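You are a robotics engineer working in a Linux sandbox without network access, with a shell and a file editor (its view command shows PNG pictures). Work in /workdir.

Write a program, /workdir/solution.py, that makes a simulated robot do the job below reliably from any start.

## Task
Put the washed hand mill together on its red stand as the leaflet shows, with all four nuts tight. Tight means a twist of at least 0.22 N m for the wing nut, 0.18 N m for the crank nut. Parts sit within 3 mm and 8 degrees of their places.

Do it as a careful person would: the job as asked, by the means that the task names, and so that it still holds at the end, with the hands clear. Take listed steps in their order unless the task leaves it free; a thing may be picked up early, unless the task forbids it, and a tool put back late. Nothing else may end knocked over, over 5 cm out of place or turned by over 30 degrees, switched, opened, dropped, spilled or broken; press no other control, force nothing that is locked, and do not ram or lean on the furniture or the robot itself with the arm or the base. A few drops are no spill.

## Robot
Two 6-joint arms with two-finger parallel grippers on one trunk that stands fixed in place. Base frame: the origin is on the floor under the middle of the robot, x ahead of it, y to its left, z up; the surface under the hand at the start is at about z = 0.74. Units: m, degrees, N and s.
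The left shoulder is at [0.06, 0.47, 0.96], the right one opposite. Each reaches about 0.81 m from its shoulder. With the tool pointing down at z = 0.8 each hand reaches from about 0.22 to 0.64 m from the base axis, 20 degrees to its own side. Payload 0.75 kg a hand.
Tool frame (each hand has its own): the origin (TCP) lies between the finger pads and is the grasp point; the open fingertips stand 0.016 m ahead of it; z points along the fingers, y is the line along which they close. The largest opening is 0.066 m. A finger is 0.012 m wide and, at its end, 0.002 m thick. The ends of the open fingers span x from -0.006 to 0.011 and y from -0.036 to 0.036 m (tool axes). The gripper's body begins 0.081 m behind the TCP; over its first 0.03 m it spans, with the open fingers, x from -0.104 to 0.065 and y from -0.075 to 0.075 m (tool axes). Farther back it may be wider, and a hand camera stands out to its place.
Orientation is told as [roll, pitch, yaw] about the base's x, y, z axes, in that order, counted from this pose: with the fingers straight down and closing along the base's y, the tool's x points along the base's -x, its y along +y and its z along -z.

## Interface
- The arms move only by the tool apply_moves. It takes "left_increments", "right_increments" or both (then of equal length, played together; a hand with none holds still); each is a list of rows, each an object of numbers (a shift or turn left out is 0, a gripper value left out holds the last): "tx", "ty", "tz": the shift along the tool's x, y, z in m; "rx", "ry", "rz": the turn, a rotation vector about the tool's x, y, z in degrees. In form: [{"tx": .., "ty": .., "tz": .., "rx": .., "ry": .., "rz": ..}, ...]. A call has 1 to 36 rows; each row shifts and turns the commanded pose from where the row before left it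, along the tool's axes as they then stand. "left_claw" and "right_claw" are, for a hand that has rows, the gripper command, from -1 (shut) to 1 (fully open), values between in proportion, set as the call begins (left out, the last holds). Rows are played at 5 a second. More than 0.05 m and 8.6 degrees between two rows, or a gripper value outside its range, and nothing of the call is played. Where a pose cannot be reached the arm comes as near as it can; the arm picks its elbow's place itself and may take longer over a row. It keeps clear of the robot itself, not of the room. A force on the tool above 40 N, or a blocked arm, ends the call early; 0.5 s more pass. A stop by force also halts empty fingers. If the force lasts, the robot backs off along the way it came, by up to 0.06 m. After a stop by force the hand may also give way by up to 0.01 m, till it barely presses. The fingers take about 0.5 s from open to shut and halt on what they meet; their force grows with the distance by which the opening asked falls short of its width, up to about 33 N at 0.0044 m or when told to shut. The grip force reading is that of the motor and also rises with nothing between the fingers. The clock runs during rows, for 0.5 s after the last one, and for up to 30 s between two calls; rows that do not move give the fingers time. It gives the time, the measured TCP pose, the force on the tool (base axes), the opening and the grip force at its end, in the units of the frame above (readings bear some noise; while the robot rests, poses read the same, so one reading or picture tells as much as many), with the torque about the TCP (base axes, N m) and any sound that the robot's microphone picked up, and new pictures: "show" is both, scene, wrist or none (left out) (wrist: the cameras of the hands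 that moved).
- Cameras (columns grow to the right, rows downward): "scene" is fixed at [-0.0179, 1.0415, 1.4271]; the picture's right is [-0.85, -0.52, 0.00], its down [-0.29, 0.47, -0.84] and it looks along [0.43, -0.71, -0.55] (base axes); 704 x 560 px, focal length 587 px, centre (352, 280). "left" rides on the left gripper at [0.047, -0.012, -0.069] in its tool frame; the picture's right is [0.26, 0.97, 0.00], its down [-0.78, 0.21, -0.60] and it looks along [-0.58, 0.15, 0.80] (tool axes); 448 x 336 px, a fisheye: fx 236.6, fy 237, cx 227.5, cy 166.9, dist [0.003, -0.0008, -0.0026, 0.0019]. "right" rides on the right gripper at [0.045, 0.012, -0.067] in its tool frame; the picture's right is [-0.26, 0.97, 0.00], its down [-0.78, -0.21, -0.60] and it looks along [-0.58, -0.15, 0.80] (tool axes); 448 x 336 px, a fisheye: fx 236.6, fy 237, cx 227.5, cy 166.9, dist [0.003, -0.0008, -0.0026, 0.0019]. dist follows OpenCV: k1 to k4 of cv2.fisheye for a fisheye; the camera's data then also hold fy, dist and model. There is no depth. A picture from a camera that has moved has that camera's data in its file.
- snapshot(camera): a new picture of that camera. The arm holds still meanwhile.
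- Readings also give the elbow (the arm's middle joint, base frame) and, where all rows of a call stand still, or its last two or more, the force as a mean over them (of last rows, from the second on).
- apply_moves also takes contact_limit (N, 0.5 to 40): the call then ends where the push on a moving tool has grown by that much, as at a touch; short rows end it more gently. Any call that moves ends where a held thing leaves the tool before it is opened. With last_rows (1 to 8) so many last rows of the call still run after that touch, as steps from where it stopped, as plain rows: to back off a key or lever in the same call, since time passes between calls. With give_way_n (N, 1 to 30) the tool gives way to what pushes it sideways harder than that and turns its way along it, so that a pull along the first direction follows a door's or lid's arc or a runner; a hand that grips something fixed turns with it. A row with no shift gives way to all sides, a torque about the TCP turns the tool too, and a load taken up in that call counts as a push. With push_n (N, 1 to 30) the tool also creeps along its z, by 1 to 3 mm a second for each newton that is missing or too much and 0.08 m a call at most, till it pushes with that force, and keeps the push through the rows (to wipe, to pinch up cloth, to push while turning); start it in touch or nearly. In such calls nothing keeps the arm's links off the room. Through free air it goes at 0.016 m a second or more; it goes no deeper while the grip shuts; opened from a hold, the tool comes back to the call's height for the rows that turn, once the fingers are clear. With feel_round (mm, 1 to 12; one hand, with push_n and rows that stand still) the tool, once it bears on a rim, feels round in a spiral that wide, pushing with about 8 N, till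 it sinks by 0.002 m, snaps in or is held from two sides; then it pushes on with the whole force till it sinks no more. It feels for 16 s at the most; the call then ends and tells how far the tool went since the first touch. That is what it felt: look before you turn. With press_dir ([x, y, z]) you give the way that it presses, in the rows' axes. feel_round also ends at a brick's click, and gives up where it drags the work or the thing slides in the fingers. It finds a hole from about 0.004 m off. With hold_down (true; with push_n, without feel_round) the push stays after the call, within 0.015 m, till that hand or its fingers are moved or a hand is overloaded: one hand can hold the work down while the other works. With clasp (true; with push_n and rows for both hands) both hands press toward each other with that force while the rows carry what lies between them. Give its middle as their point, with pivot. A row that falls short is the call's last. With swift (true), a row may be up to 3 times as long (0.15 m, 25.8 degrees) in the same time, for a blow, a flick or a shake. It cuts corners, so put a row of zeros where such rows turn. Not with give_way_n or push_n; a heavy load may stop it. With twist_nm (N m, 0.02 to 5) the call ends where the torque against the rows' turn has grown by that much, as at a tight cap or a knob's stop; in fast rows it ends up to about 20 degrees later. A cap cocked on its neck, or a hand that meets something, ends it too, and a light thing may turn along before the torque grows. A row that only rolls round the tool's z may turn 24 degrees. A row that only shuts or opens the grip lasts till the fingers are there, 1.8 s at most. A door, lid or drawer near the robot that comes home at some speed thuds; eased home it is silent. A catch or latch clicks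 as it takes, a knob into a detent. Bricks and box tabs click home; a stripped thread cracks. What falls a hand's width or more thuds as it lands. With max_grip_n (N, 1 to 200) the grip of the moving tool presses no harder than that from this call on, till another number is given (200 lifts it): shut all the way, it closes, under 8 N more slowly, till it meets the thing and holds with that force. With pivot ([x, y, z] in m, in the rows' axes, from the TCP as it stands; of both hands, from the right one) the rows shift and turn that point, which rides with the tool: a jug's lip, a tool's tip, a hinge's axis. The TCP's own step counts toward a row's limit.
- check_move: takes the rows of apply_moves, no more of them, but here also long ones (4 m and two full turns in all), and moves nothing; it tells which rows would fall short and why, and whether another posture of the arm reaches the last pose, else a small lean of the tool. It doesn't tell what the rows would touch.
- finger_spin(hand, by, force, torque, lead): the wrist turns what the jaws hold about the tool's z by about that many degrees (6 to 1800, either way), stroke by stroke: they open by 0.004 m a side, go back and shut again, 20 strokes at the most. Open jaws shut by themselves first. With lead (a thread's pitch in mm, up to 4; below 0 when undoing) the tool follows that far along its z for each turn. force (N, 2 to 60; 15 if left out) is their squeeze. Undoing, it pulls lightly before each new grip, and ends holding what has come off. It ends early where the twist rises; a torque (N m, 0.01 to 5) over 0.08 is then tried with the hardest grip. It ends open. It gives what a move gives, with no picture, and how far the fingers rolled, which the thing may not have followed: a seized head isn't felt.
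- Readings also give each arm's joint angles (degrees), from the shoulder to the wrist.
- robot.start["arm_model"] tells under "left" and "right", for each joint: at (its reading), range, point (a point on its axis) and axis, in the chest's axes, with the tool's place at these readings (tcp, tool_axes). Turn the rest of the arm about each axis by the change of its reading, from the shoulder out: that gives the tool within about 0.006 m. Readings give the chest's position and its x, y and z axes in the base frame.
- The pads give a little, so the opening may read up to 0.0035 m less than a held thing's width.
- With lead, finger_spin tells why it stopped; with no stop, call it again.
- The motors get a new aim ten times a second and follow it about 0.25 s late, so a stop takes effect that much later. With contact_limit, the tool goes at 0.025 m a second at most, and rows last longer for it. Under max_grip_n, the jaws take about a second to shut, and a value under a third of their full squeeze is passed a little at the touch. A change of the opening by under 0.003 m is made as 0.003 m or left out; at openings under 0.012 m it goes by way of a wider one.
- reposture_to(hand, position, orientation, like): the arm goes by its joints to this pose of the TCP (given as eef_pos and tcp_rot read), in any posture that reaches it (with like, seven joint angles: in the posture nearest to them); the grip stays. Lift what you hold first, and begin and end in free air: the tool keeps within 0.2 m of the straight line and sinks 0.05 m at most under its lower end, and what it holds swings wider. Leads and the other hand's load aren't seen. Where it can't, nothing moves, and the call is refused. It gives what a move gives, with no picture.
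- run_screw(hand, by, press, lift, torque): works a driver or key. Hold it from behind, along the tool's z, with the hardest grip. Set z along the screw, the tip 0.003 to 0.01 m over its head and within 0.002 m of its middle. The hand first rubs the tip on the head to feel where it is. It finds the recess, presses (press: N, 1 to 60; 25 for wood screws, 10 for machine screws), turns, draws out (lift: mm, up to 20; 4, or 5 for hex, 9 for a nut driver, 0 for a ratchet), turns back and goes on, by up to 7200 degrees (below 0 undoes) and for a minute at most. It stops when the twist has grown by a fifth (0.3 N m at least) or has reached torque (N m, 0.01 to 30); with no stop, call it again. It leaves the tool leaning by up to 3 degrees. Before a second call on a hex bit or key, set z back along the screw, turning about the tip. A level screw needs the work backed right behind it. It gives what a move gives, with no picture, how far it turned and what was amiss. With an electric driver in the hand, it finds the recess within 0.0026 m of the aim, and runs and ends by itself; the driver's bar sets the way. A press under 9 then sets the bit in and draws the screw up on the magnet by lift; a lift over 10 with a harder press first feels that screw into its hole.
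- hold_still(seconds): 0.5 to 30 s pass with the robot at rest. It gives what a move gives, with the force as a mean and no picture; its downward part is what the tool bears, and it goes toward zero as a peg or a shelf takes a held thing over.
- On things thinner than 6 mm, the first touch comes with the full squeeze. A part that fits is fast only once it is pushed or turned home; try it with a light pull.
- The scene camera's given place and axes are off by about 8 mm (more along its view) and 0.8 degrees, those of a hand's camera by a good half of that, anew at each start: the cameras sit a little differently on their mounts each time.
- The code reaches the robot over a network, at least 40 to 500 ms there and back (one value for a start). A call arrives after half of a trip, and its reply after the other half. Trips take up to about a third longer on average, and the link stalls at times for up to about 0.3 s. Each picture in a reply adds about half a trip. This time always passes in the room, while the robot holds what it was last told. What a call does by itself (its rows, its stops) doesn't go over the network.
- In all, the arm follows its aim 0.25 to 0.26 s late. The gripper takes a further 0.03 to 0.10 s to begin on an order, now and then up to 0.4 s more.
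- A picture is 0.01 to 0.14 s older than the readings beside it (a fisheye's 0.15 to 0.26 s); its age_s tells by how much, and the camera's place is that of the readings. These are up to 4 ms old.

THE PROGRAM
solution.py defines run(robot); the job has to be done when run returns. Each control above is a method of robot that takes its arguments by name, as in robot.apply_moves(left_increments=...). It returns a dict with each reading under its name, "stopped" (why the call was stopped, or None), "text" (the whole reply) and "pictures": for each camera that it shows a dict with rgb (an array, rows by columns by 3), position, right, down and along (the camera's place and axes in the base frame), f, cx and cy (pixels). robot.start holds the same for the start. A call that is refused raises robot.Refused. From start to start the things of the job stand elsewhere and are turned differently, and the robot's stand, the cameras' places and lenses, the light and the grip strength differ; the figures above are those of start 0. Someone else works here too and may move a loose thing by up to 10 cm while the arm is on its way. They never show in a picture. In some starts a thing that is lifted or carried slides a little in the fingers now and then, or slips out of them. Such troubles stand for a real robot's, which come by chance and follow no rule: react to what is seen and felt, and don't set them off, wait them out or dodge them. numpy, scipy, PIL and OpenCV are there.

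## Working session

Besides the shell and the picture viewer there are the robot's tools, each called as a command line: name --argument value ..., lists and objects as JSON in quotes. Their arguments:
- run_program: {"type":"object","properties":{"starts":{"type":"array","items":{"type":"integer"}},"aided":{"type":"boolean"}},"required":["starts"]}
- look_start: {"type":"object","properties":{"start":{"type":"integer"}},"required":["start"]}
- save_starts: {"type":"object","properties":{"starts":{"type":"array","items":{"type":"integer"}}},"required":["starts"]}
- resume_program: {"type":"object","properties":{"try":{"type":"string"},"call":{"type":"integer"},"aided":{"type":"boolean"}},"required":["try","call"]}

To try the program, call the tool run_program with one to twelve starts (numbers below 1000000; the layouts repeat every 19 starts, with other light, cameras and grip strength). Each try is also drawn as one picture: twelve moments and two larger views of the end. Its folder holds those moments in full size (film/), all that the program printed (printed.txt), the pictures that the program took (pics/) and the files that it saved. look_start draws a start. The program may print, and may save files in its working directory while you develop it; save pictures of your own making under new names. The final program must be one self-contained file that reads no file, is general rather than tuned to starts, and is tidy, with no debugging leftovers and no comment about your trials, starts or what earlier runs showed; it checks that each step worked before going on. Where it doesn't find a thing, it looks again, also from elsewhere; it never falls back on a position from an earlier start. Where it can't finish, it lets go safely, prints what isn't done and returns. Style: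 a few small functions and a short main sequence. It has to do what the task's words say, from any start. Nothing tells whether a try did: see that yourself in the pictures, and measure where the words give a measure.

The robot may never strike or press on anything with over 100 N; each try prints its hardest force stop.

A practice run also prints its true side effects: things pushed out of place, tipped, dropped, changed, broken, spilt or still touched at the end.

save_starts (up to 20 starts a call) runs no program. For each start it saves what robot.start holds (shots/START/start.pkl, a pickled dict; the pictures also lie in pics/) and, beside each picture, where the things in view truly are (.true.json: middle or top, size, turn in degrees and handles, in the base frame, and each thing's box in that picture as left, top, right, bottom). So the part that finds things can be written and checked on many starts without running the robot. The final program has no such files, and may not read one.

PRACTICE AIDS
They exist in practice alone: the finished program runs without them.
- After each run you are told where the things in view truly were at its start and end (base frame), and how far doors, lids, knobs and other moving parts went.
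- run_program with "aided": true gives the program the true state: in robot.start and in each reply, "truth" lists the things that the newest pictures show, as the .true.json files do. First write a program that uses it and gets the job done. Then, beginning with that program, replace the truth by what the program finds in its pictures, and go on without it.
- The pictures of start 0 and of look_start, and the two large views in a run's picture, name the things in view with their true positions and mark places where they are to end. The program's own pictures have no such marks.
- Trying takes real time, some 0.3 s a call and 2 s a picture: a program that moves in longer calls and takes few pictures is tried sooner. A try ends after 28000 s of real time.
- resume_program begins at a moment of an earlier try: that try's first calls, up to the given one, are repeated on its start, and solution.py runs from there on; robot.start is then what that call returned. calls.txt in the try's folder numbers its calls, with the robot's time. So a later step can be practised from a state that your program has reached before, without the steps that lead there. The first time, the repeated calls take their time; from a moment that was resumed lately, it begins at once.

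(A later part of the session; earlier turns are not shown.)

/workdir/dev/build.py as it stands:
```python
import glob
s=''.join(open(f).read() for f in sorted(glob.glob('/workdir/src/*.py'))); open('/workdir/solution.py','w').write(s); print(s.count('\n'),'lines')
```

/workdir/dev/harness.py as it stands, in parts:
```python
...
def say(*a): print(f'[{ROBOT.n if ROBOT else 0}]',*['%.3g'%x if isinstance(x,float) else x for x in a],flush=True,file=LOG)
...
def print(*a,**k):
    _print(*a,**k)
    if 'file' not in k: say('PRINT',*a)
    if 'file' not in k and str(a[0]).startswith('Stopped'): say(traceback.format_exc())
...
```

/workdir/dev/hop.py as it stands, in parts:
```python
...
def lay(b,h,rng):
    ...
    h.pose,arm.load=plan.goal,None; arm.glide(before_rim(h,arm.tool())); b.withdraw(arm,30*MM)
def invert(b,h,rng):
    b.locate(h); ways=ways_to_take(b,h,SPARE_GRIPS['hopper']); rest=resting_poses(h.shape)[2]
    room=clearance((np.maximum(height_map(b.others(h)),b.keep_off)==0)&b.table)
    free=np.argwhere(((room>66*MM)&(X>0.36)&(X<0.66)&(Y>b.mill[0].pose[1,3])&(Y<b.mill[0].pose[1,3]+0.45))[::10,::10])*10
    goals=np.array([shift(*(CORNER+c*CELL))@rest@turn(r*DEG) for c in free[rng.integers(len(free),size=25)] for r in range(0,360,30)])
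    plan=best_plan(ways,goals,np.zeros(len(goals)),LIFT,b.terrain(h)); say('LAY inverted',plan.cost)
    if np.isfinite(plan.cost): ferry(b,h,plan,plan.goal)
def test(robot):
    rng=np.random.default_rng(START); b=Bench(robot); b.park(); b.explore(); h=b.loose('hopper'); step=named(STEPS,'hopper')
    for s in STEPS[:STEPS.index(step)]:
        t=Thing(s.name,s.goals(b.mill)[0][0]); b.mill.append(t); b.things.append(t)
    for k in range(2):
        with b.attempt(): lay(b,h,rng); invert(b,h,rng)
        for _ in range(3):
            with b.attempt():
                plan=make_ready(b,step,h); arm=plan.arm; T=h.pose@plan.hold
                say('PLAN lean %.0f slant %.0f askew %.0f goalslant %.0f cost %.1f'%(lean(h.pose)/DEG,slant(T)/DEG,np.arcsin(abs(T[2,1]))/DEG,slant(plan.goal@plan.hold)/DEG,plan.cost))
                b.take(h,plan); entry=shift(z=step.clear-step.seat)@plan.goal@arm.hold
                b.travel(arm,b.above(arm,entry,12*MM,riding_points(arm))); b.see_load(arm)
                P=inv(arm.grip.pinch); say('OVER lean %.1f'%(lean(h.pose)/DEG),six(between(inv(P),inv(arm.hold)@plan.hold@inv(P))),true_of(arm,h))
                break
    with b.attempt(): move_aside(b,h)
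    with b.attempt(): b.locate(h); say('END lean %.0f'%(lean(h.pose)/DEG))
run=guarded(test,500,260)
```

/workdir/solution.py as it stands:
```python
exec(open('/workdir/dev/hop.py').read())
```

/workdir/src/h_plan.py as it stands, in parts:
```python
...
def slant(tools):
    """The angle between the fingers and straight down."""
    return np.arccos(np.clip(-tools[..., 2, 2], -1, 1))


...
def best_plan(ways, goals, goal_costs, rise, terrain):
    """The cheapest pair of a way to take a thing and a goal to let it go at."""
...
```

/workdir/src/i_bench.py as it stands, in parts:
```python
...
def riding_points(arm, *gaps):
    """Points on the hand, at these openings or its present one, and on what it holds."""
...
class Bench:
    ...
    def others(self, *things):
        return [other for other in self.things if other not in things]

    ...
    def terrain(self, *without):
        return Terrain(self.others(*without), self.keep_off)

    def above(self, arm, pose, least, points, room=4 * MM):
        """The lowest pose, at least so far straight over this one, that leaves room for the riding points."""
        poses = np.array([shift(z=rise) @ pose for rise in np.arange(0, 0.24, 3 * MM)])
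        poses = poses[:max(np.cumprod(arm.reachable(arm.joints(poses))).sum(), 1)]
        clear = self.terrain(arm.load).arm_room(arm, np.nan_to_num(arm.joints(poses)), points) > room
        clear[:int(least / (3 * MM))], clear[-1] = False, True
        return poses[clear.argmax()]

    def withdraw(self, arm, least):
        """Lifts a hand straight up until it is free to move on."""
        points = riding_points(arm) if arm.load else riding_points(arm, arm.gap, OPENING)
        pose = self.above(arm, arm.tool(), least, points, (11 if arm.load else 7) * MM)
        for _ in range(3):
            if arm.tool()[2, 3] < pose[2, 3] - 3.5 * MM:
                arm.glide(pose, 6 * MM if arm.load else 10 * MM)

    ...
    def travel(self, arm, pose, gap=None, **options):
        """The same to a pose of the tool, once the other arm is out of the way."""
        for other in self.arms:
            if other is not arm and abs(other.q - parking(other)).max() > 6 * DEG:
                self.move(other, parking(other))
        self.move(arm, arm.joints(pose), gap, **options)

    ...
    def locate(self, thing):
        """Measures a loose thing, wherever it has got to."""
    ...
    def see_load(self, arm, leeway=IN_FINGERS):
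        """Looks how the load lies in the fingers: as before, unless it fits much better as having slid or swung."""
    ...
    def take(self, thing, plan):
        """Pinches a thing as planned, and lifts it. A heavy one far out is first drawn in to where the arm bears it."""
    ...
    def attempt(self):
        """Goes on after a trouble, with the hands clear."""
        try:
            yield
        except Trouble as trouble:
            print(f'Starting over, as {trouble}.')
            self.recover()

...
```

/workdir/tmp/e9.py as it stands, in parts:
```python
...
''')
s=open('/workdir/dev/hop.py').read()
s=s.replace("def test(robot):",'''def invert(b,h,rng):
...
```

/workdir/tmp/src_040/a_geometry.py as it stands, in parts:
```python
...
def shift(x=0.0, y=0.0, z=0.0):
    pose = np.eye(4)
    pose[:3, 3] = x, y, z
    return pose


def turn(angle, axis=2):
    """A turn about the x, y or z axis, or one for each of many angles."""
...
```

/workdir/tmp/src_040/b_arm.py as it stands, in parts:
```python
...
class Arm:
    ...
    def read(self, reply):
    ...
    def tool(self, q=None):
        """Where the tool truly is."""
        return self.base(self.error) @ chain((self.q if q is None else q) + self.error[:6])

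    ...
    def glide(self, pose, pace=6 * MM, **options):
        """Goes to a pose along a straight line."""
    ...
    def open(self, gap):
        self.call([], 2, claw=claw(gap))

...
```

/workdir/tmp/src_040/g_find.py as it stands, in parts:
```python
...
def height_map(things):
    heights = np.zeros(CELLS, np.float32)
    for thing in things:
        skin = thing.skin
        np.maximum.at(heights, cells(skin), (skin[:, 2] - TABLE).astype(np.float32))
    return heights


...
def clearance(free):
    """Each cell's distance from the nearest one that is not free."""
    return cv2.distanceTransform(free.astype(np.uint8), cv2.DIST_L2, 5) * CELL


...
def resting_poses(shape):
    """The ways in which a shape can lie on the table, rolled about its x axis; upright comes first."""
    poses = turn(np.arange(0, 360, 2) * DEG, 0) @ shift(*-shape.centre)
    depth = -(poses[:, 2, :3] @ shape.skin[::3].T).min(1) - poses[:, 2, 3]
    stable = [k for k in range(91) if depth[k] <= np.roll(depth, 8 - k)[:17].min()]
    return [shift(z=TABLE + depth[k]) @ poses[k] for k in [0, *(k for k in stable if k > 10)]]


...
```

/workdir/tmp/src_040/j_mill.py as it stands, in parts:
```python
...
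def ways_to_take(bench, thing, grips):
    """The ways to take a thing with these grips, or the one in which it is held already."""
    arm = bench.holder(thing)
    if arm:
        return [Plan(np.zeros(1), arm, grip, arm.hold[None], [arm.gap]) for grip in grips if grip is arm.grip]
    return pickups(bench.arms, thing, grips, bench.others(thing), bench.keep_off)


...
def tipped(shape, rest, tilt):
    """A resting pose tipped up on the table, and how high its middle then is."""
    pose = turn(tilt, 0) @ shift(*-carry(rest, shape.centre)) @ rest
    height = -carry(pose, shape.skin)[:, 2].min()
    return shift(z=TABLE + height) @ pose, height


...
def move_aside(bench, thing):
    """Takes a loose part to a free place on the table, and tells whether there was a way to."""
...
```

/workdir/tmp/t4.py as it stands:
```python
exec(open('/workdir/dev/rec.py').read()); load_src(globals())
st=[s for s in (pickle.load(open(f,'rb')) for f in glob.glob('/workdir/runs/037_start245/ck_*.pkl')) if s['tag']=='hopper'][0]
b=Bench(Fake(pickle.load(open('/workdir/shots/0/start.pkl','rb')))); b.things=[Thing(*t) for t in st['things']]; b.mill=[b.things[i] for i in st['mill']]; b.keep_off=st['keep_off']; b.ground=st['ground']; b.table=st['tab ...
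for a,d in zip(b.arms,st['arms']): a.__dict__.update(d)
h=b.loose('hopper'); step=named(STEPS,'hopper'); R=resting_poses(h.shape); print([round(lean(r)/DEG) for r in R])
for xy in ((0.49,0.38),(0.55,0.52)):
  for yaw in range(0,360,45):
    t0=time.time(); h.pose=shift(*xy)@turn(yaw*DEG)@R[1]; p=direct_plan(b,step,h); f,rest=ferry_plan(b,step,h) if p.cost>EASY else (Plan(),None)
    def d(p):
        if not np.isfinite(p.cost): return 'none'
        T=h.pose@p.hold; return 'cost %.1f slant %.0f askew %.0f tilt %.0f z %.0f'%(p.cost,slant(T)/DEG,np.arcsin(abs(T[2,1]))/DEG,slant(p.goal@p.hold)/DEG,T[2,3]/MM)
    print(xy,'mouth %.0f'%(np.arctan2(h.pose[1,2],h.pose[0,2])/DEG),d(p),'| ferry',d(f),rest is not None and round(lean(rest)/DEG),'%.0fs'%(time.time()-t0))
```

run_program --starts '[245,247,251,263]' --aided true

```text
start 245: the program ran to its end; ended at 332 s after 110 calls; force stops 0; side effects: none; picture: runs/041_start245/film.png
truly, at the start (base frame, m): flanged bush middle [0.298, -0.086, 0.754], turned -123.0 degrees; mill shaft middle [0.59, 0.027, 0.825], turned -90.0 degrees; meal sweeper middle [0.52, 0.012, 0.751], turned -92.0 degrees; round grinding plate middle [0.375, 0.404, 0.749], turned -107.0 degrees; feed auger middle [0.656, 0.169, 0.76], turned -48.0 degrees; guard ring middle [0.402, 0.614, 0.76], turned -125.0 degrees; three-eared grinding plate middle [0.601, 0.425, 0.749], turned -171.0 degrees; brass spacer middle [0.327, 0.122, 0.753], turned -60.0 degrees; rubber buffer middle [0.348, -0.184, 0.744], turned -54.0 degrees; brass spacer middle [0.411, 0.31, 0.753], turned 6.0 degrees; rubber buffer middle [0.385, -0.096, 0.744], turned 135.0 degrees; brass spacer middle [0.371, 0.143, 0.753], turned -179.0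 degrees; rubber buffer middle [0.381, -0.028, 0.744], turned -133.0 degrees; mill hopper middle [0.608, 0.622, 0.775], turned -177.0 degrees; mill crank middle [0.701, -0.178, 0.77], turned 0.0 degrees; wing nut middle [0.637, 0.258, 0.749], turned -36.0 degrees
truly, at the end (base frame, m): flanged bush middle [0.298, -0.086, 0.754], turned -123.0 degrees; mill shaft middle [0.59, 0.027, 0.825], turned -90.0 degrees; meal sweeper middle [0.52, 0.012, 0.751], turned -92.0 degrees; round grinding plate middle [0.375, 0.404, 0.749], turned -107.0 degrees; feed auger middle [0.656, 0.169, 0.76], turned -48.0 degrees; guard ring middle [0.402, 0.614, 0.76], turned -125.0 degrees; three-eared grinding plate middle [0.601, 0.425, 0.749], turned -171.0 degrees; brass spacer middle [0.327, 0.122, 0.753], turned -60.0 degrees; rubber buffer middle [0.348, -0.184, 0.744], turned -54.0 degrees; brass spacer middle [0.411, 0.31, 0.753], turned 6.0 degrees; rubber buffer middle [0.385, -0.096, 0.744], turned 135.0 degrees; brass spacer middle [0.371, 0.143, 0.753], turned -179.0 degrees; rubber buffer middle [0.381, -0.028, 0.744], turned -133.0 degrees; mill hopper middle [0.586, 0.622, 0.775], turned 79.0 degrees; mill crank middle [0.701, -0.178, 0.77], turned 0.0 degrees; wing nut middle [0.637, 0.258, 0.749], turned -36.0 degrees

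start 247: the program ran to its end; ended at 332 s after 109 calls; force stops 0; side effects: none; picture: runs/041_start247/film.png
truly, at the start (base frame, m): flanged bush middle [0.313, -0.075, 0.754], turned -81.0 degrees; mill shaft middle [0.59, 0.077, 0.825], turned -90.0 degrees; meal sweeper middle [0.415, -0.16, 0.751], turned 9.0 degrees; round grinding plate middle [0.388, 0.375, 0.749], turned 65.0 degrees; feed auger middle [0.398, 0.078, 0.76], turned -66.0 degrees; guard ring middle [0.409, 0.538, 0.76], turned 42.0 degrees; three-eared grinding plate middle [0.588, 0.525, 0.749], turned 0.0 degrees; brass spacer middle [0.509, 0.406, 0.753], turned -47.0 degrees; rubber buffer middle [0.574, -0.127, 0.744], turned -158.0 degrees; brass spacer middle [0.393, -0.083, 0.753], turned -90.0 degrees; rubber buffer middle [0.53, -0.007, 0.744], turned -175.0 degrees; brass spacer middle [0.38, -0.243, 0.753], turned -43.0 degrees; rubber buffer middle [0.374, 0.008, 0.744], turned 26.0 degrees; mill hopper middle [0.645, 0.721, 0.775], turned -168.0 degrees; mill crank middle [0.681, -0.118, 0.77], turned -20.0 degrees; wing nut middle [0.525, 0.084, 0.749], turned -155.0 degrees
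truly, at the end (base frame, m): flanged bush middle [0.313, -0.075, 0.754], turned -81.0 degrees; mill shaft middle [0.59, 0.077, 0.825], turned -90.0 degrees; meal sweeper middle [0.415, -0.16, 0.751], turned 9.0 degrees; round grinding plate middle [0.388, 0.375, 0.749], turned 65.0 degrees; feed auger middle [0.398, 0.078, 0.76], turned -66.0 degrees; guard ring middle [0.409, 0.538, 0.76], turned 42.0 degrees; three-eared grinding plate middle [0.588, 0.525, 0.749], turned 0.0 degrees; brass spacer middle [0.509, 0.406, 0.753], turned -47.0 degrees; rubber buffer middle [0.574, -0.127, 0.744], turned -158.0 degrees; brass spacer middle [0.393, -0.083, 0.753], turned -90.0 degrees; rubber buffer middle [0.53, -0.007, 0.744], turned -175.0 degrees; brass spacer middle [0.38, -0.243, 0.753], turned -43.0 degrees; rubber buffer middle [0.374, 0.008, 0.744], turned 26.0 degrees; mill hopper middle [0.607, 0.706, 0.775], turned 131.0 degrees; mill crank middle [0.681, -0.118, 0.77], turned -20.0 degrees; wing nut middle [0.525, 0.084, 0.749], turned -155.0 degrees

start 251: the program ran to its end; ended at 333 s after 107 calls; force stops 0; side effects: none; picture: runs/041_start251/film.png
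truly, at the start (base frame, m): flanged bush middle [0.604, -0.242, 0.754], turned -138.0 degrees; mill shaft middle [0.54, -0.023, 0.825], turned -90.0 degrees; meal sweeper middle [0.407, -0.009, 0.751], turned -147.0 degrees; round grinding plate middle [0.624, 0.203, 0.749], turned 4.0 degrees; feed auger middle [0.344, -0.184, 0.76], turned -74.0 degrees; guard ring middle [0.328, 0.573, 0.76], turned 76.0 degrees; three-eared grinding plate middle [0.489, 0.358, 0.749], turned -1.0 degrees; brass spacer middle [0.323, -0.118, 0.753], turned -90.0 degrees; rubber buffer middle [0.418, -0.262, 0.744], turned 12.0 degrees; brass spacer middle [0.304, -0.318, 0.753], turned -21.0 degrees; rubber buffer middle [0.621, -0.278, 0.744], turned 23.0 degrees; brass spacer middle [0.324, 0.136, 0.753], turned 97.0 degrees; rubber buffer middle [0.621, -0.079, 0.744], turned -96.0 degrees; mill hopper middle [0.62, 0.54, 0.775], turned 121.0 degrees; mill crank middle [0.486, -0.157, 0.77], turned 147.0 degrees; wing nut middle [0.459, 0.473, 0.749], turned 143.0 degrees
truly, at the end (base frame, m): flanged bush middle [0.604, -0.242, 0.754], turned -138.0 degrees; mill shaft middle [0.54, -0.023, 0.825], turned -90.0 degrees; meal sweeper middle [0.407, -0.009, 0.751], turned -147.0 degrees; round grinding plate middle [0.624, 0.203, 0.749], turned 4.0 degrees; feed auger middle [0.344, -0.184, 0.76], turned -74.0 degrees; guard ring middle [0.328, 0.573, 0.76], turned 76.0 degrees; three-eared grinding plate middle [0.489, 0.358, 0.749], turned -1.0 degrees; brass spacer middle [0.323, -0.118, 0.753], turned -90.0 degrees; rubber buffer middle [0.418, -0.262, 0.744], turned 12.0 degrees; brass spacer middle [0.304, -0.318, 0.753], turned -21.0 degrees; rubber buffer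 middle [0.621, -0.278, 0.744], turned 23.0 degrees; brass spacer middle [0.324, 0.136, 0.753], turned 97.0 degrees; rubber buffer middle [0.621, -0.079, 0.744], turned -96.0 degrees; mill hopper middle [0.615, 0.449, 0.775], turned 50.0 degrees; mill crank middle [0.486, -0.157, 0.77], turned 147.0 degrees; wing nut middle [0.459, 0.473, 0.749], turned 143.0 degrees

start 263: the program ran to its end; ended at 425 s after 121 calls; force stops 0; side effects: none; picture: runs/041_start263/film.png
truly, at the start (base frame, m): flanged bush middle [0.335, -0.313, 0.754], turned 12.0 degrees; mill shaft middle [0.54, -0.023, 0.825], turned -90.0 degrees; meal sweeper middle [0.653, -0.22, 0.751], turned -174.0 degrees; round grinding plate middle [0.294, 0.335, 0.749], turned -87.0 degrees; feed auger middle [0.366, -0.036, 0.76], turned 42.0 degrees; guard ring middle [0.368, 0.517, 0.76], turned -170.0 degrees; three-eared grinding plate middle [0.59, 0.386, 0.749], turned -26.0 degrees; brass spacer middle [0.622, 0.201, 0.753], turned -67.0 degrees; rubber buffer middle [0.612, 0.151, 0.744], turned 129.0 degrees; brass spacer middle [0.461, -0.11, 0.753], turned -138.0 degrees; rubber buffer middle [0.483, 0.037, 0.744], turned 56.0 degrees; brass spacer middle [0.451, -0.049, 0.753], turned 53.0 degrees; rubber buffer middle [0.529, -0.188, 0.744], turned 155.0 degrees; mill hopper middle [0.573, 0.63, 0.775], turned 15.0 degrees; mill crank middle [0.27, -0.16, 0.77], turned -87.0 degrees; wing nut middle [0.347, 0.117, 0.749], turned 41.0 degrees
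truly, at the end (base frame, m): flanged bush middle [0.335, -0.313, 0.754], turned 12.0 degrees; mill shaft middle [0.54, -0.023, 0.825], turned -90.0 degrees; meal sweeper middle [0.653, -0.22, 0.751], turned -174.0 degrees; round grinding plate middle [0.294, 0.335, 0.749], turned -87.0 degrees; feed auger middle [0.366, -0.036, 0.76], turned 42.0 degrees; guard ring middle [0.368, 0.517, 0.76], turned -170.0 degrees; three-eared grinding plate middle [0.59, 0.386, 0.749], turned -26.0 degrees; brass spacer middle [0.622, 0.201, 0.753], turned -67.0 degrees; rubber buffer middle [0.612, 0.151, 0.744], turned 129.0 degrees; rubber buffer middle [0.483, 0.037, 0.744], turned 56.0 degrees; rubber buffer middle [0.529, -0.188, 0.744], turned 155.0 degrees; mill hopper middle [0.542, 0.55, 0.775], turned -35.0 degrees; mill crank middle [0.27, -0.16, 0.77], turned -87.0 degrees; wing nut middle [0.347, 0.117, 0.749], turned 41.0 degrees; wing nut middle [0.432, 0.414, 0.749], turned 96.0 degrees; wing nut middle [0.282, 0.065, 0.749], turned -165.0 degrees
```

```bash
cd /workdir; for d in runs/041_*; do echo "## $d"; grep -E "LAY|PLAN|OVER|END|PRINT|search|SLID|ferry" $d/say.txt | cut -c1-130; done
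```

```text
## runs/041_start245
[41] LAY 2.73 [592.0 608.1] mouth -150
[61] LAY inverted inf
[63] PLAN lean 72 slant 40 askew 19 goalslant 32 cost 2.2
[76] OVER lean 0.8 [-1.0 1.2 0.4 0.2 -0.1 0.6] true-est [3.8 -4.9 -0.0] tilt 1 z 242
[77] LAY 1.73 [653.4 605.4] mouth -155
[87] LAY inverted inf
[89] PLAN lean 72 slant 40 askew 19 goalslant 32 cost 2.4
[100] OVER lean 0.9 [0.2 1.2 0.5 -0.1 -0.1 -1.0] true-est [3.3 -4.5 -0.8] tilt 1 z 240
[101] ferry hopper (496,216,244 l1) L1.7 g0 t31/32 -> (580,630,39 l0)
[110] END lean 0
## runs/041_start247
[41] LAY 2.81 [545.5 736.4] mouth -134
[59] LAY inverted inf
[61] PLAN lean 72 slant 45 askew 31 goalslant 27 cost 2.3
[73] OVER lean 0.9 [-1.1 1.5 1.0 -0.2 -0.3 -0.3] true-est [2.0 -2.8 0.4] tilt 1 z 242
[74] LAY 2.78 [506.9 735.0] mouth -137
[84] LAY inverted inf
[86] PLAN lean 72 slant 44 askew 7 goalslant 32 cost 2.4
[99] OVER lean 1.4 [-0.3 1.3 0.6 -0.3 -0.0 3.3] true-est [2.0 -2.2 0.4] tilt 2 z 241
[100] ferry hopper (496,265,244 l1) L2.0 g0 t31/32 -> (600,710,39 l0)
[109] END lean 0
## runs/041_start251
[41] LAY 2.4 [346.2 404.5] mouth -23
[60] LAY inverted inf
[62] PLAN lean 72 slant 41 askew 31 goalslant 32 cost 2.2
[73] OVER lean 1.1 [-0.8 1.5 1.2 0.0 0.2 -0.1] true-est [-3.2 -0.4 0.5] tilt 2 z 241
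[74] LAY 2.75 [615.8 558.4] mouth -167
[84] LAY inverted inf
[86] PLAN lean 72 slant 44 askew 7 goalslant 32 cost 2.5
[98]    load hopper sup 0.59/0.71 SLID [1.8 0.5 0.8 0.2 -1.2 0.6] gap 2.0 true-est [-2.9 -0.9 0.8] tilt 1 z 242
[98] OVER lean 1.2 [2.7 1.7 0.4 -0.2 -0.9 0.6] true-est [-2.9 -0.9 0.8] tilt 1 z 242
[99] ferry hopper (450,160,245 l1) L1.6 g0 t32/31 -> (620,450,39 l0)
[107] END lean 0
## runs/041_start263
[41] LAY 2.64 [553.9 604.2] mouth -157
[60] search hopper [0.5 0.6 0.8]
[70] LAY inverted inf
[72] PLAN lean 72 slant 41 askew 19 goalslant 32 cost 2.2
[84] OVER lean 0.3 [0.9 0.3 0.8 0.6 0.3 -0.9] true-est [1.4 -0.3 -0.9] tilt 0 z 243
[85] LAY 1.93 [504.3 617.6] mouth -131
[95] LAY inverted inf
[97] PLAN lean 72 slant 40 askew 31 goalslant 32 cost 2.2
[111] OVER lean 0.6 [-0.7 1.0 -0.0 0.1 0.2 -1.6] true-est [1.9 1.1 -0.3] tilt 1 z 244
[112] ferry hopper (452,160,248 l1) L1.7 g0 t31/32 -> (540,550,39 l0)
[121] END lean 0
```

```bash
cd /workdir && cat > dev/hop2.py <<'E'
def plan_over(b,h,rng):
    global MOST_SLANT
    ways=ways_to_take(b,h,GRIPS['hopper']); R=resting_poses(h.shape); rest=tipped(h.shape,R[0],134*DEG)[0]
    room=clearance((np.maximum(height_map(b.others(h)),b.keep_off)==0)&b.table)
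    free=np.argwhere(((room>75*MM)&(X>0.4)&(X<0.72)&(Y>b.mill[0].pose[1,3]+0.2))[::10,::10])*10
    goals=np.array([shift(*(CORNER+c*CELL))@turn(rng.uniform(0,6.28))@rest@turn(r*DEG) for c in free[rng.integers(len(free),size=80)] for r in range(0,360,30)])
    MOST_SLANT=86*DEG; plan=best_plan(ways,goals,np.zeros(len(goals)),LIFT,b.terrain(h)); MOST_SLANT=70*DEG
    return plan
E
cat > tmp/t5.py <<'E'
s=open('/workdir/tmp/t4.py').read()
exec(s[:s.index('for xy in')]); exec(open('/workdir/dev/hop2.py').read())
for k in range(3):
    t0=time.time(); p=plan_over(b,h,np.random.default_rng(k)); print(p.cost,time.time()-t0)
    if np.isfinite(p.cost): T=p.goal@p.hold; print(slant(T)/DEG,T[:3,3],T[2,1])
E
python3 tmp/t5.py
```

```text
[0, 72, 180]
8.644660519422994 0.28714680671691895
83.14405919069742 [0.45964873 0.65643679 0.80696735] -0.5901334177530994
8.65678757643694 0.27506351470947266
83.14405919069742 [0.4394123  0.61358314 0.80696735] -0.5901334177530994
8.64096254909219 0.2689642906188965
83.14405919069742 [0.47966673 0.65660333 0.80696735] -0.5901334177530994
```

```bash
cd /workdir && python3 - <<'E'
s=open('/workdir/dev/hop.py').read()
i,j=s.index('def invert'),s.index('def test')
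s=s[:i]+'''exec(open('/workdir/dev/hop2.py').read())
def invert(b,h,rng):
    b.locate(h); plan=plan_over(b,h,rng); say('LAY inverted',plan.cost); b.take(h,plan); arm=plan.arm
    b.travel(arm,b.above(arm,plan.goal@arm.hold,25*MM,riding_points(arm))); b.see_load(arm)
    arm.glide(shift(z=2*MM)@plan.goal@arm.hold); arm.open(14*MM)
    h.pose,arm.load=plan.goal,None; arm.glide(arm.tool()@shift(z=-35*MM)); b.withdraw(arm,60*MM)
    h.pose=shift(*(h.centre+0.04*h.pose[:3,2])[:2])@resting_poses(h.shape)[2]
'''+s[j:].replace("lay(b,h,rng); invert","invert").replace("for k in range(2):","for k in range(1):").replace("    with b.attempt(): move_aside(b,h)\n","").replace("test,500,260","test,420,170")
open('/workdir/dev/hop.py','w').write(s)
E
```

```text
(no output)
```

run_program --starts '[245,251,263]' --aided true

```text
start 245: the program ran to its end; ended at 272 s after 84 calls; force stops 0; side effects: pm hopper is still touched; picture: runs/042_start245/film.png
truly, at the start (base frame, m): flanged bush middle [0.298, -0.086, 0.754], turned -123.0 degrees; mill shaft middle [0.59, 0.027, 0.825], turned -90.0 degrees; meal sweeper middle [0.52, 0.012, 0.751], turned -92.0 degrees; round grinding plate middle [0.375, 0.404, 0.749], turned -107.0 degrees; feed auger middle [0.656, 0.169, 0.76], turned -48.0 degrees; guard ring middle [0.402, 0.614, 0.76], turned -125.0 degrees; three-eared grinding plate middle [0.601, 0.425, 0.749], turned -171.0 degrees; brass spacer middle [0.327, 0.122, 0.753], turned -60.0 degrees; rubber buffer middle [0.348, -0.184, 0.744], turned -54.0 degrees; brass spacer middle [0.411, 0.31, 0.753], turned 6.0 degrees; rubber buffer middle [0.385, -0.096, 0.744], turned 135.0 degrees; brass spacer middle [0.371, 0.143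, 0.753], turned -179.0 degrees; rubber buffer middle [0.381, -0.028, 0.744], turned -133.0 degrees; mill hopper middle [0.608, 0.622, 0.775], turned -177.0 degrees; mill crank middle [0.701, -0.178, 0.77], turned 0.0 degrees; wing nut middle [0.637, 0.258, 0.749], turned -36.0 degrees
truly, at the end (base frame, m): flanged bush middle [0.298, -0.086, 0.754], turned -123.0 degrees; mill shaft middle [0.59, 0.027, 0.825], turned -90.0 degrees; meal sweeper middle [0.52, 0.012, 0.751], turned -92.0 degrees; round grinding plate middle [0.375, 0.404, 0.749], turned -107.0 degrees; feed auger middle [0.656, 0.169, 0.76], turned -48.0 degrees; guard ring middle [0.402, 0.614, 0.76], turned -125.0 degrees; three-eared grinding plate middle [0.601, 0.425, 0.749], turned -171.0 degrees; brass spacer middle [0.327, 0.122, 0.753], turned -60.0 degrees; rubber buffer middle [0.348, -0.184, 0.744], turned -54.0 degrees; brass spacer middle [0.411, 0.31, 0.753], turned 6.0 degrees; rubber buffer middle [0.385, -0.096, 0.744], turned 135.0 degrees; brass spacer middle [0.371, 0.143, 0.753], turned -179.0 degrees; rubber buffer middle [0.381, -0.028, 0.744], turned -133.0 degrees; mill hopper middle [0.502, 0.209, 0.98], turned 2.0 degrees; mill crank middle [0.701, -0.178, 0.77], turned 0.0 degrees; wing nut middle [0.637, 0.258, 0.749], turned -36.0 degrees

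start 251: the program ran to its end; ended at 296 s after 86 calls; force stops 0; side effects: pm hopper is still touched; picture: runs/042_start251/film.png
truly, at the start (base frame, m): flanged bush middle [0.604, -0.242, 0.754], turned -138.0 degrees; mill shaft middle [0.54, -0.023, 0.825], turned -90.0 degrees; meal sweeper middle [0.407, -0.009, 0.751], turned -147.0 degrees; round grinding plate middle [0.624, 0.203, 0.749], turned 4.0 degrees; feed auger middle [0.344, -0.184, 0.76], turned -74.0 degrees; guard ring middle [0.328, 0.573, 0.76], turned 76.0 degrees; three-eared grinding plate middle [0.489, 0.358, 0.749], turned -1.0 degrees; brass spacer middle [0.323, -0.118, 0.753], turned -90.0 degrees; rubber buffer middle [0.418, -0.262, 0.744], turned 12.0 degrees; brass spacer middle [0.304, -0.318, 0.753], turned -21.0 degrees; rubber buffer middle [0.621, -0.278, 0.744], turned 23.0 degrees; brass spacer middle [0.324, 0.136, 0.753], turned 97.0 degrees; rubber buffer middle [0.621, -0.079, 0.744], turned -96.0 degrees; mill hopper middle [0.62, 0.54, 0.775], turned 121.0 degrees; mill crank middle [0.486, -0.157, 0.77], turned 147.0 degrees; wing nut middle [0.459, 0.473, 0.749], turned 143.0 degrees
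truly, at the end (base frame, m): flanged bush middle [0.604, -0.242, 0.754], turned -138.0 degrees; mill shaft middle [0.54, -0.023, 0.825], turned -90.0 degrees; meal sweeper middle [0.407, -0.009, 0.751], turned -147.0 degrees; round grinding plate middle [0.624, 0.203, 0.749], turned 4.0 degrees; feed auger middle [0.344, -0.184, 0.76], turned -74.0 degrees; guard ring middle [0.328, 0.573, 0.76], turned 76.0 degrees; three-eared grinding plate middle [0.489, 0.358, 0.749], turned -1.0 degrees; brass spacer middle [0.323, -0.118, 0.753], turned -90.0 degrees; rubber buffer middle [0.418, -0.262, 0.744], turned 12.0 degrees; brass spacer middle [0.304, -0.318, 0.753], turned -21.0 degrees; rubber buffer middle [0.621, -0.278, 0.744], turned 23.0 degrees; brass spacer middle [0.324, 0.136, 0.753], turned 97.0 degrees; rubber buffer middle [0.621, -0.079, 0.744], turned -96.0 degrees; mill hopper middle [0.448, 0.161, 0.98], turned 116.0 degrees; mill crank middle [0.486, -0.157, 0.77], turned 147.0 degrees; wing nut middle [0.519, 0.251, 0.749], turned 176.0 degrees

start 263: the program ran to its end; ended at 293 s after 84 calls; force stops 0; side effects: pm hopper is still touched; picture: runs/042_start263/film.png
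truly, at the start (base frame, m): flanged bush middle [0.335, -0.313, 0.754], turned 12.0 degrees; mill shaft middle [0.54, -0.023, 0.825], turned -90.0 degrees; meal sweeper middle [0.653, -0.22, 0.751], turned -174.0 degrees; round grinding plate middle [0.294, 0.335, 0.749], turned -87.0 degrees; feed auger middle [0.366, -0.036, 0.76], turned 42.0 degrees; guard ring middle [0.368, 0.517, 0.76], turned -170.0 degrees; three-eared grinding plate middle [0.59, 0.386, 0.749], turned -26.0 degrees; brass spacer middle [0.622, 0.201, 0.753], turned -67.0 degrees; rubber buffer middle [0.612, 0.151, 0.744], turned 129.0 degrees; brass spacer middle [0.461, -0.11, 0.753], turned -138.0 degrees; rubber buffer middle [0.483, 0.037, 0.744], turned 56.0 degrees; brass spacer middle [0.451, -0.049, 0.753], turned 53.0 degrees; rubber buffer middle [0.529, -0.188, 0.744], turned 155.0 degrees; mill hopper middle [0.573, 0.63, 0.775], turned 15.0 degrees; mill crank middle [0.27, -0.16, 0.77], turned -87.0 degrees; wing nut middle [0.347, 0.117, 0.749], turned 41.0 degrees
truly, at the end (base frame, m): flanged bush middle [0.335, -0.313, 0.754], turned 12.0 degrees; mill shaft middle [0.54, -0.023, 0.825], turned -90.0 degrees; meal sweeper middle [0.653, -0.22, 0.751], turned -174.0 degrees; round grinding plate middle [0.294, 0.335, 0.749], turned -87.0 degrees; feed auger middle [0.366, -0.036, 0.76], turned 42.0 degrees; guard ring middle [0.368, 0.517, 0.76], turned -170.0 degrees; three-eared grinding plate middle [0.59, 0.386, 0.749], turned -26.0 degrees; brass spacer middle [0.622, 0.201, 0.753], turned -67.0 degrees; rubber buffer middle [0.612, 0.151, 0.744], turned 129.0 degrees; brass spacer middle [0.461, -0.11, 0.753], turned -138.0 degrees; rubber buffer middle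 [0.483, 0.037, 0.744], turned 56.0 degrees; brass spacer middle [0.451, -0.049, 0.753], turned 53.0 degrees; rubber buffer middle [0.529, -0.188, 0.744], turned 155.0 degrees; mill hopper middle [0.447, 0.158, 0.98], turned -11.0 degrees; mill crank middle [0.27, -0.16, 0.77], turned -87.0 degrees; wing nut middle [0.347, 0.117, 0.749], turned 41.0 degrees
```

```bash
cd /workdir; for d in runs/042_*; do echo "## $d"; grep -E "LAY|PLAN|OVER|END|PRINT|search|SLID|ferry" $d/say.txt | cut -c1-130; done
```

```text
## runs/042_start245
[41] LAY inverted 8.69
[58] search hopper [0.5 0.8 0.8]
[68] PLAN lean 72 slant 40 askew 31 goalslant 32 cost 2.2
[83] OVER lean 1.0 [0.3 1.2 0.6 0.5 0.5 -1.9] true-est [3.8 -5.5 -0.2] tilt 1 z 240
[84] END lean 1
## runs/042_start251
[41] LAY inverted 8.66
[57] search hopper [0.4 0.7 0.8]
[70] PLAN lean 72 slant 41 askew 19 goalslant 32 cost 2.2
[85] OVER lean 1.0 [-0.5 0.3 1.8 0.1 -0.2 -0.1] true-est [-4.6 -0.1 -1.0] tilt 1 z 240
[86] END lean 1
## runs/042_start263
[41] LAY inverted 8.62
[60] search hopper [0.6 0.6 0.8]
[70] PLAN lean 72 slant 41 askew 19 goalslant 32 cost 2.3
[83] OVER lean 0.6 [1.2 -0.0 0.2 0.8 -0.2 -2.0] true-est [2.0 -0.6 -0.5] tilt 1 z 240
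[84] END lean 1
```

```bash
cd /workdir && cp tmp/src_040/*.py src/ && diff -r tmp/src_039 src; python3 dev/build.py && python3 -c "import solution" && cp solution.py tmp/solution_043.py && grep -n -i -E "say\(|truth|pickle|checkpoint|exec\(" solution.py; awk 'length>120' solution.py; timeout 200 python3 dev/mock.py 9 | tail -5
```

```text
diff -r tmp/src_039/g_find.py src/g_find.py
109,110c109,110
<     """The cells that the table covers."""
<     bare = cv2.morphologyEx(wooden(mosaic(views, 0)), cv2.MORPH_OPEN, disc(3))
---
>     """The cells in the large patches of bare table."""
>     bare = cv2.morphologyEx(wooden(mosaic(views, 0) * (2.5, 2.2, 1.6)), cv2.MORPH_OPEN, disc(6))
112c112
<     return hull(labels == 1 + sizes[1:, cv2.CC_STAT_AREA].argmax())
---
>     return (bare > 0) & (sizes[labels, cv2.CC_STAT_AREA] > 5000)
diff -r tmp/src_039/h_plan.py src/h_plan.py
213a214,226
> def entered_sideways(thing):
>     """Whether the fingers cannot come straight down on a thing: so it is with a hopper on its side."""
>     return thing.name == 'hopper' and lean(thing.pose) > 30 * DEG
> 
> 
> def before_rim(thing, tools):
>     """The poses from which the fingers slide along a thing's wall to these ones, if they have to."""
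>     axis, closing, tools = thing.pose[:3, 2], tools[..., :3, 1], tools.copy()
>     if entered_sideways(thing):
>         tools[..., :3, 3] += 24 * MM * unit(axis - (closing @ axis)[..., None] * closing)
>     return tools
> 
> 
222a236,237
>             if entered_sideways(thing):
>                 costs = np.maximum(costs, reach_costs(arm, before_rim(thing, thing.pose @ holds), LIFT))
227a243,244
>                 if entered_sideways(thing):
>                     tight += crowding(arm, before_rim(thing, thing.pose @ holds), gaps[0], *terrains)
diff -r tmp/src_039/i_bench.py src/i_bench.py
236c236
<         arm, grip, pose = plan.arm, plan.grip, thing.pose @ plan.hold
---
>         arm, grip, pose = plan.arm, plan.grip, before_rim(thing, thing.pose @ plan.hold)
244c244
<         pose = thing.pose @ plan.hold
---
>         pose = before_rim(thing, thing.pose @ plan.hold)
247c247,250
<         arm.settle(pose, 1.4 * MM, 1.1 * MM)
---
>         if entered_sideways(thing):
>             arm.settle(pose, 2 * MM, 2 * MM)
>             arm.glide(thing.pose @ plan.hold)
>         arm.settle(thing.pose @ plan.hold, 1.4 * MM, 1.1 * MM)
diff -r tmp/src_039/j_mill.py src/j_mill.py
321c321
<     askew = thing.name == 'guard' and abs(wrap(heading(thing.pose) - heading(seat))) > 4.5 * DEG
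---
>     askew = thing.name == 'guard' and abs(wrap(heading(thing.pose) - heading(seat))) > 6 * DEG
2118 lines
start 9: | bus R0.5 t8/8 d4 | sha R0.3 t8/8 d0 | swe R5.7 t40/40 d16 | rou L1.8 t32/32 d0 | aug R0.8 t16/16 d0 | gua L2.2 t24/24 d12 | spa R2.1 t24/24 d0 | spa R0.8 t16/16 d0 | spa R0.1 t8/8 d0 | ear L1.7 t32/32 d0 | buf R1.7 t16/16 d2 | buf R0.9 t16/16 d2 | buf R0.7 t16/16 d2 | buf | win f(win L7.3 g1) R2.6 t24/24 d0 r15 wr22 | buf | win f(win L8.1 g2) f(win L5.1 g1) R0.9 t16/16 d0 r45 wl2 | buf | win f(win R7.2 g1) f(win R4.4 g1) R0.5 t8/8 d0 r170 wr2 | hop L0.8 t22/22 d0 | cra R0.4 t16/16 d0 | cra R0.5 t16/16 d0 r135 wr8 wr8 wr8 The mill is put together and its four nuts are tight.
    calls 843 pics 282 rows 7523 103s rss 174
```

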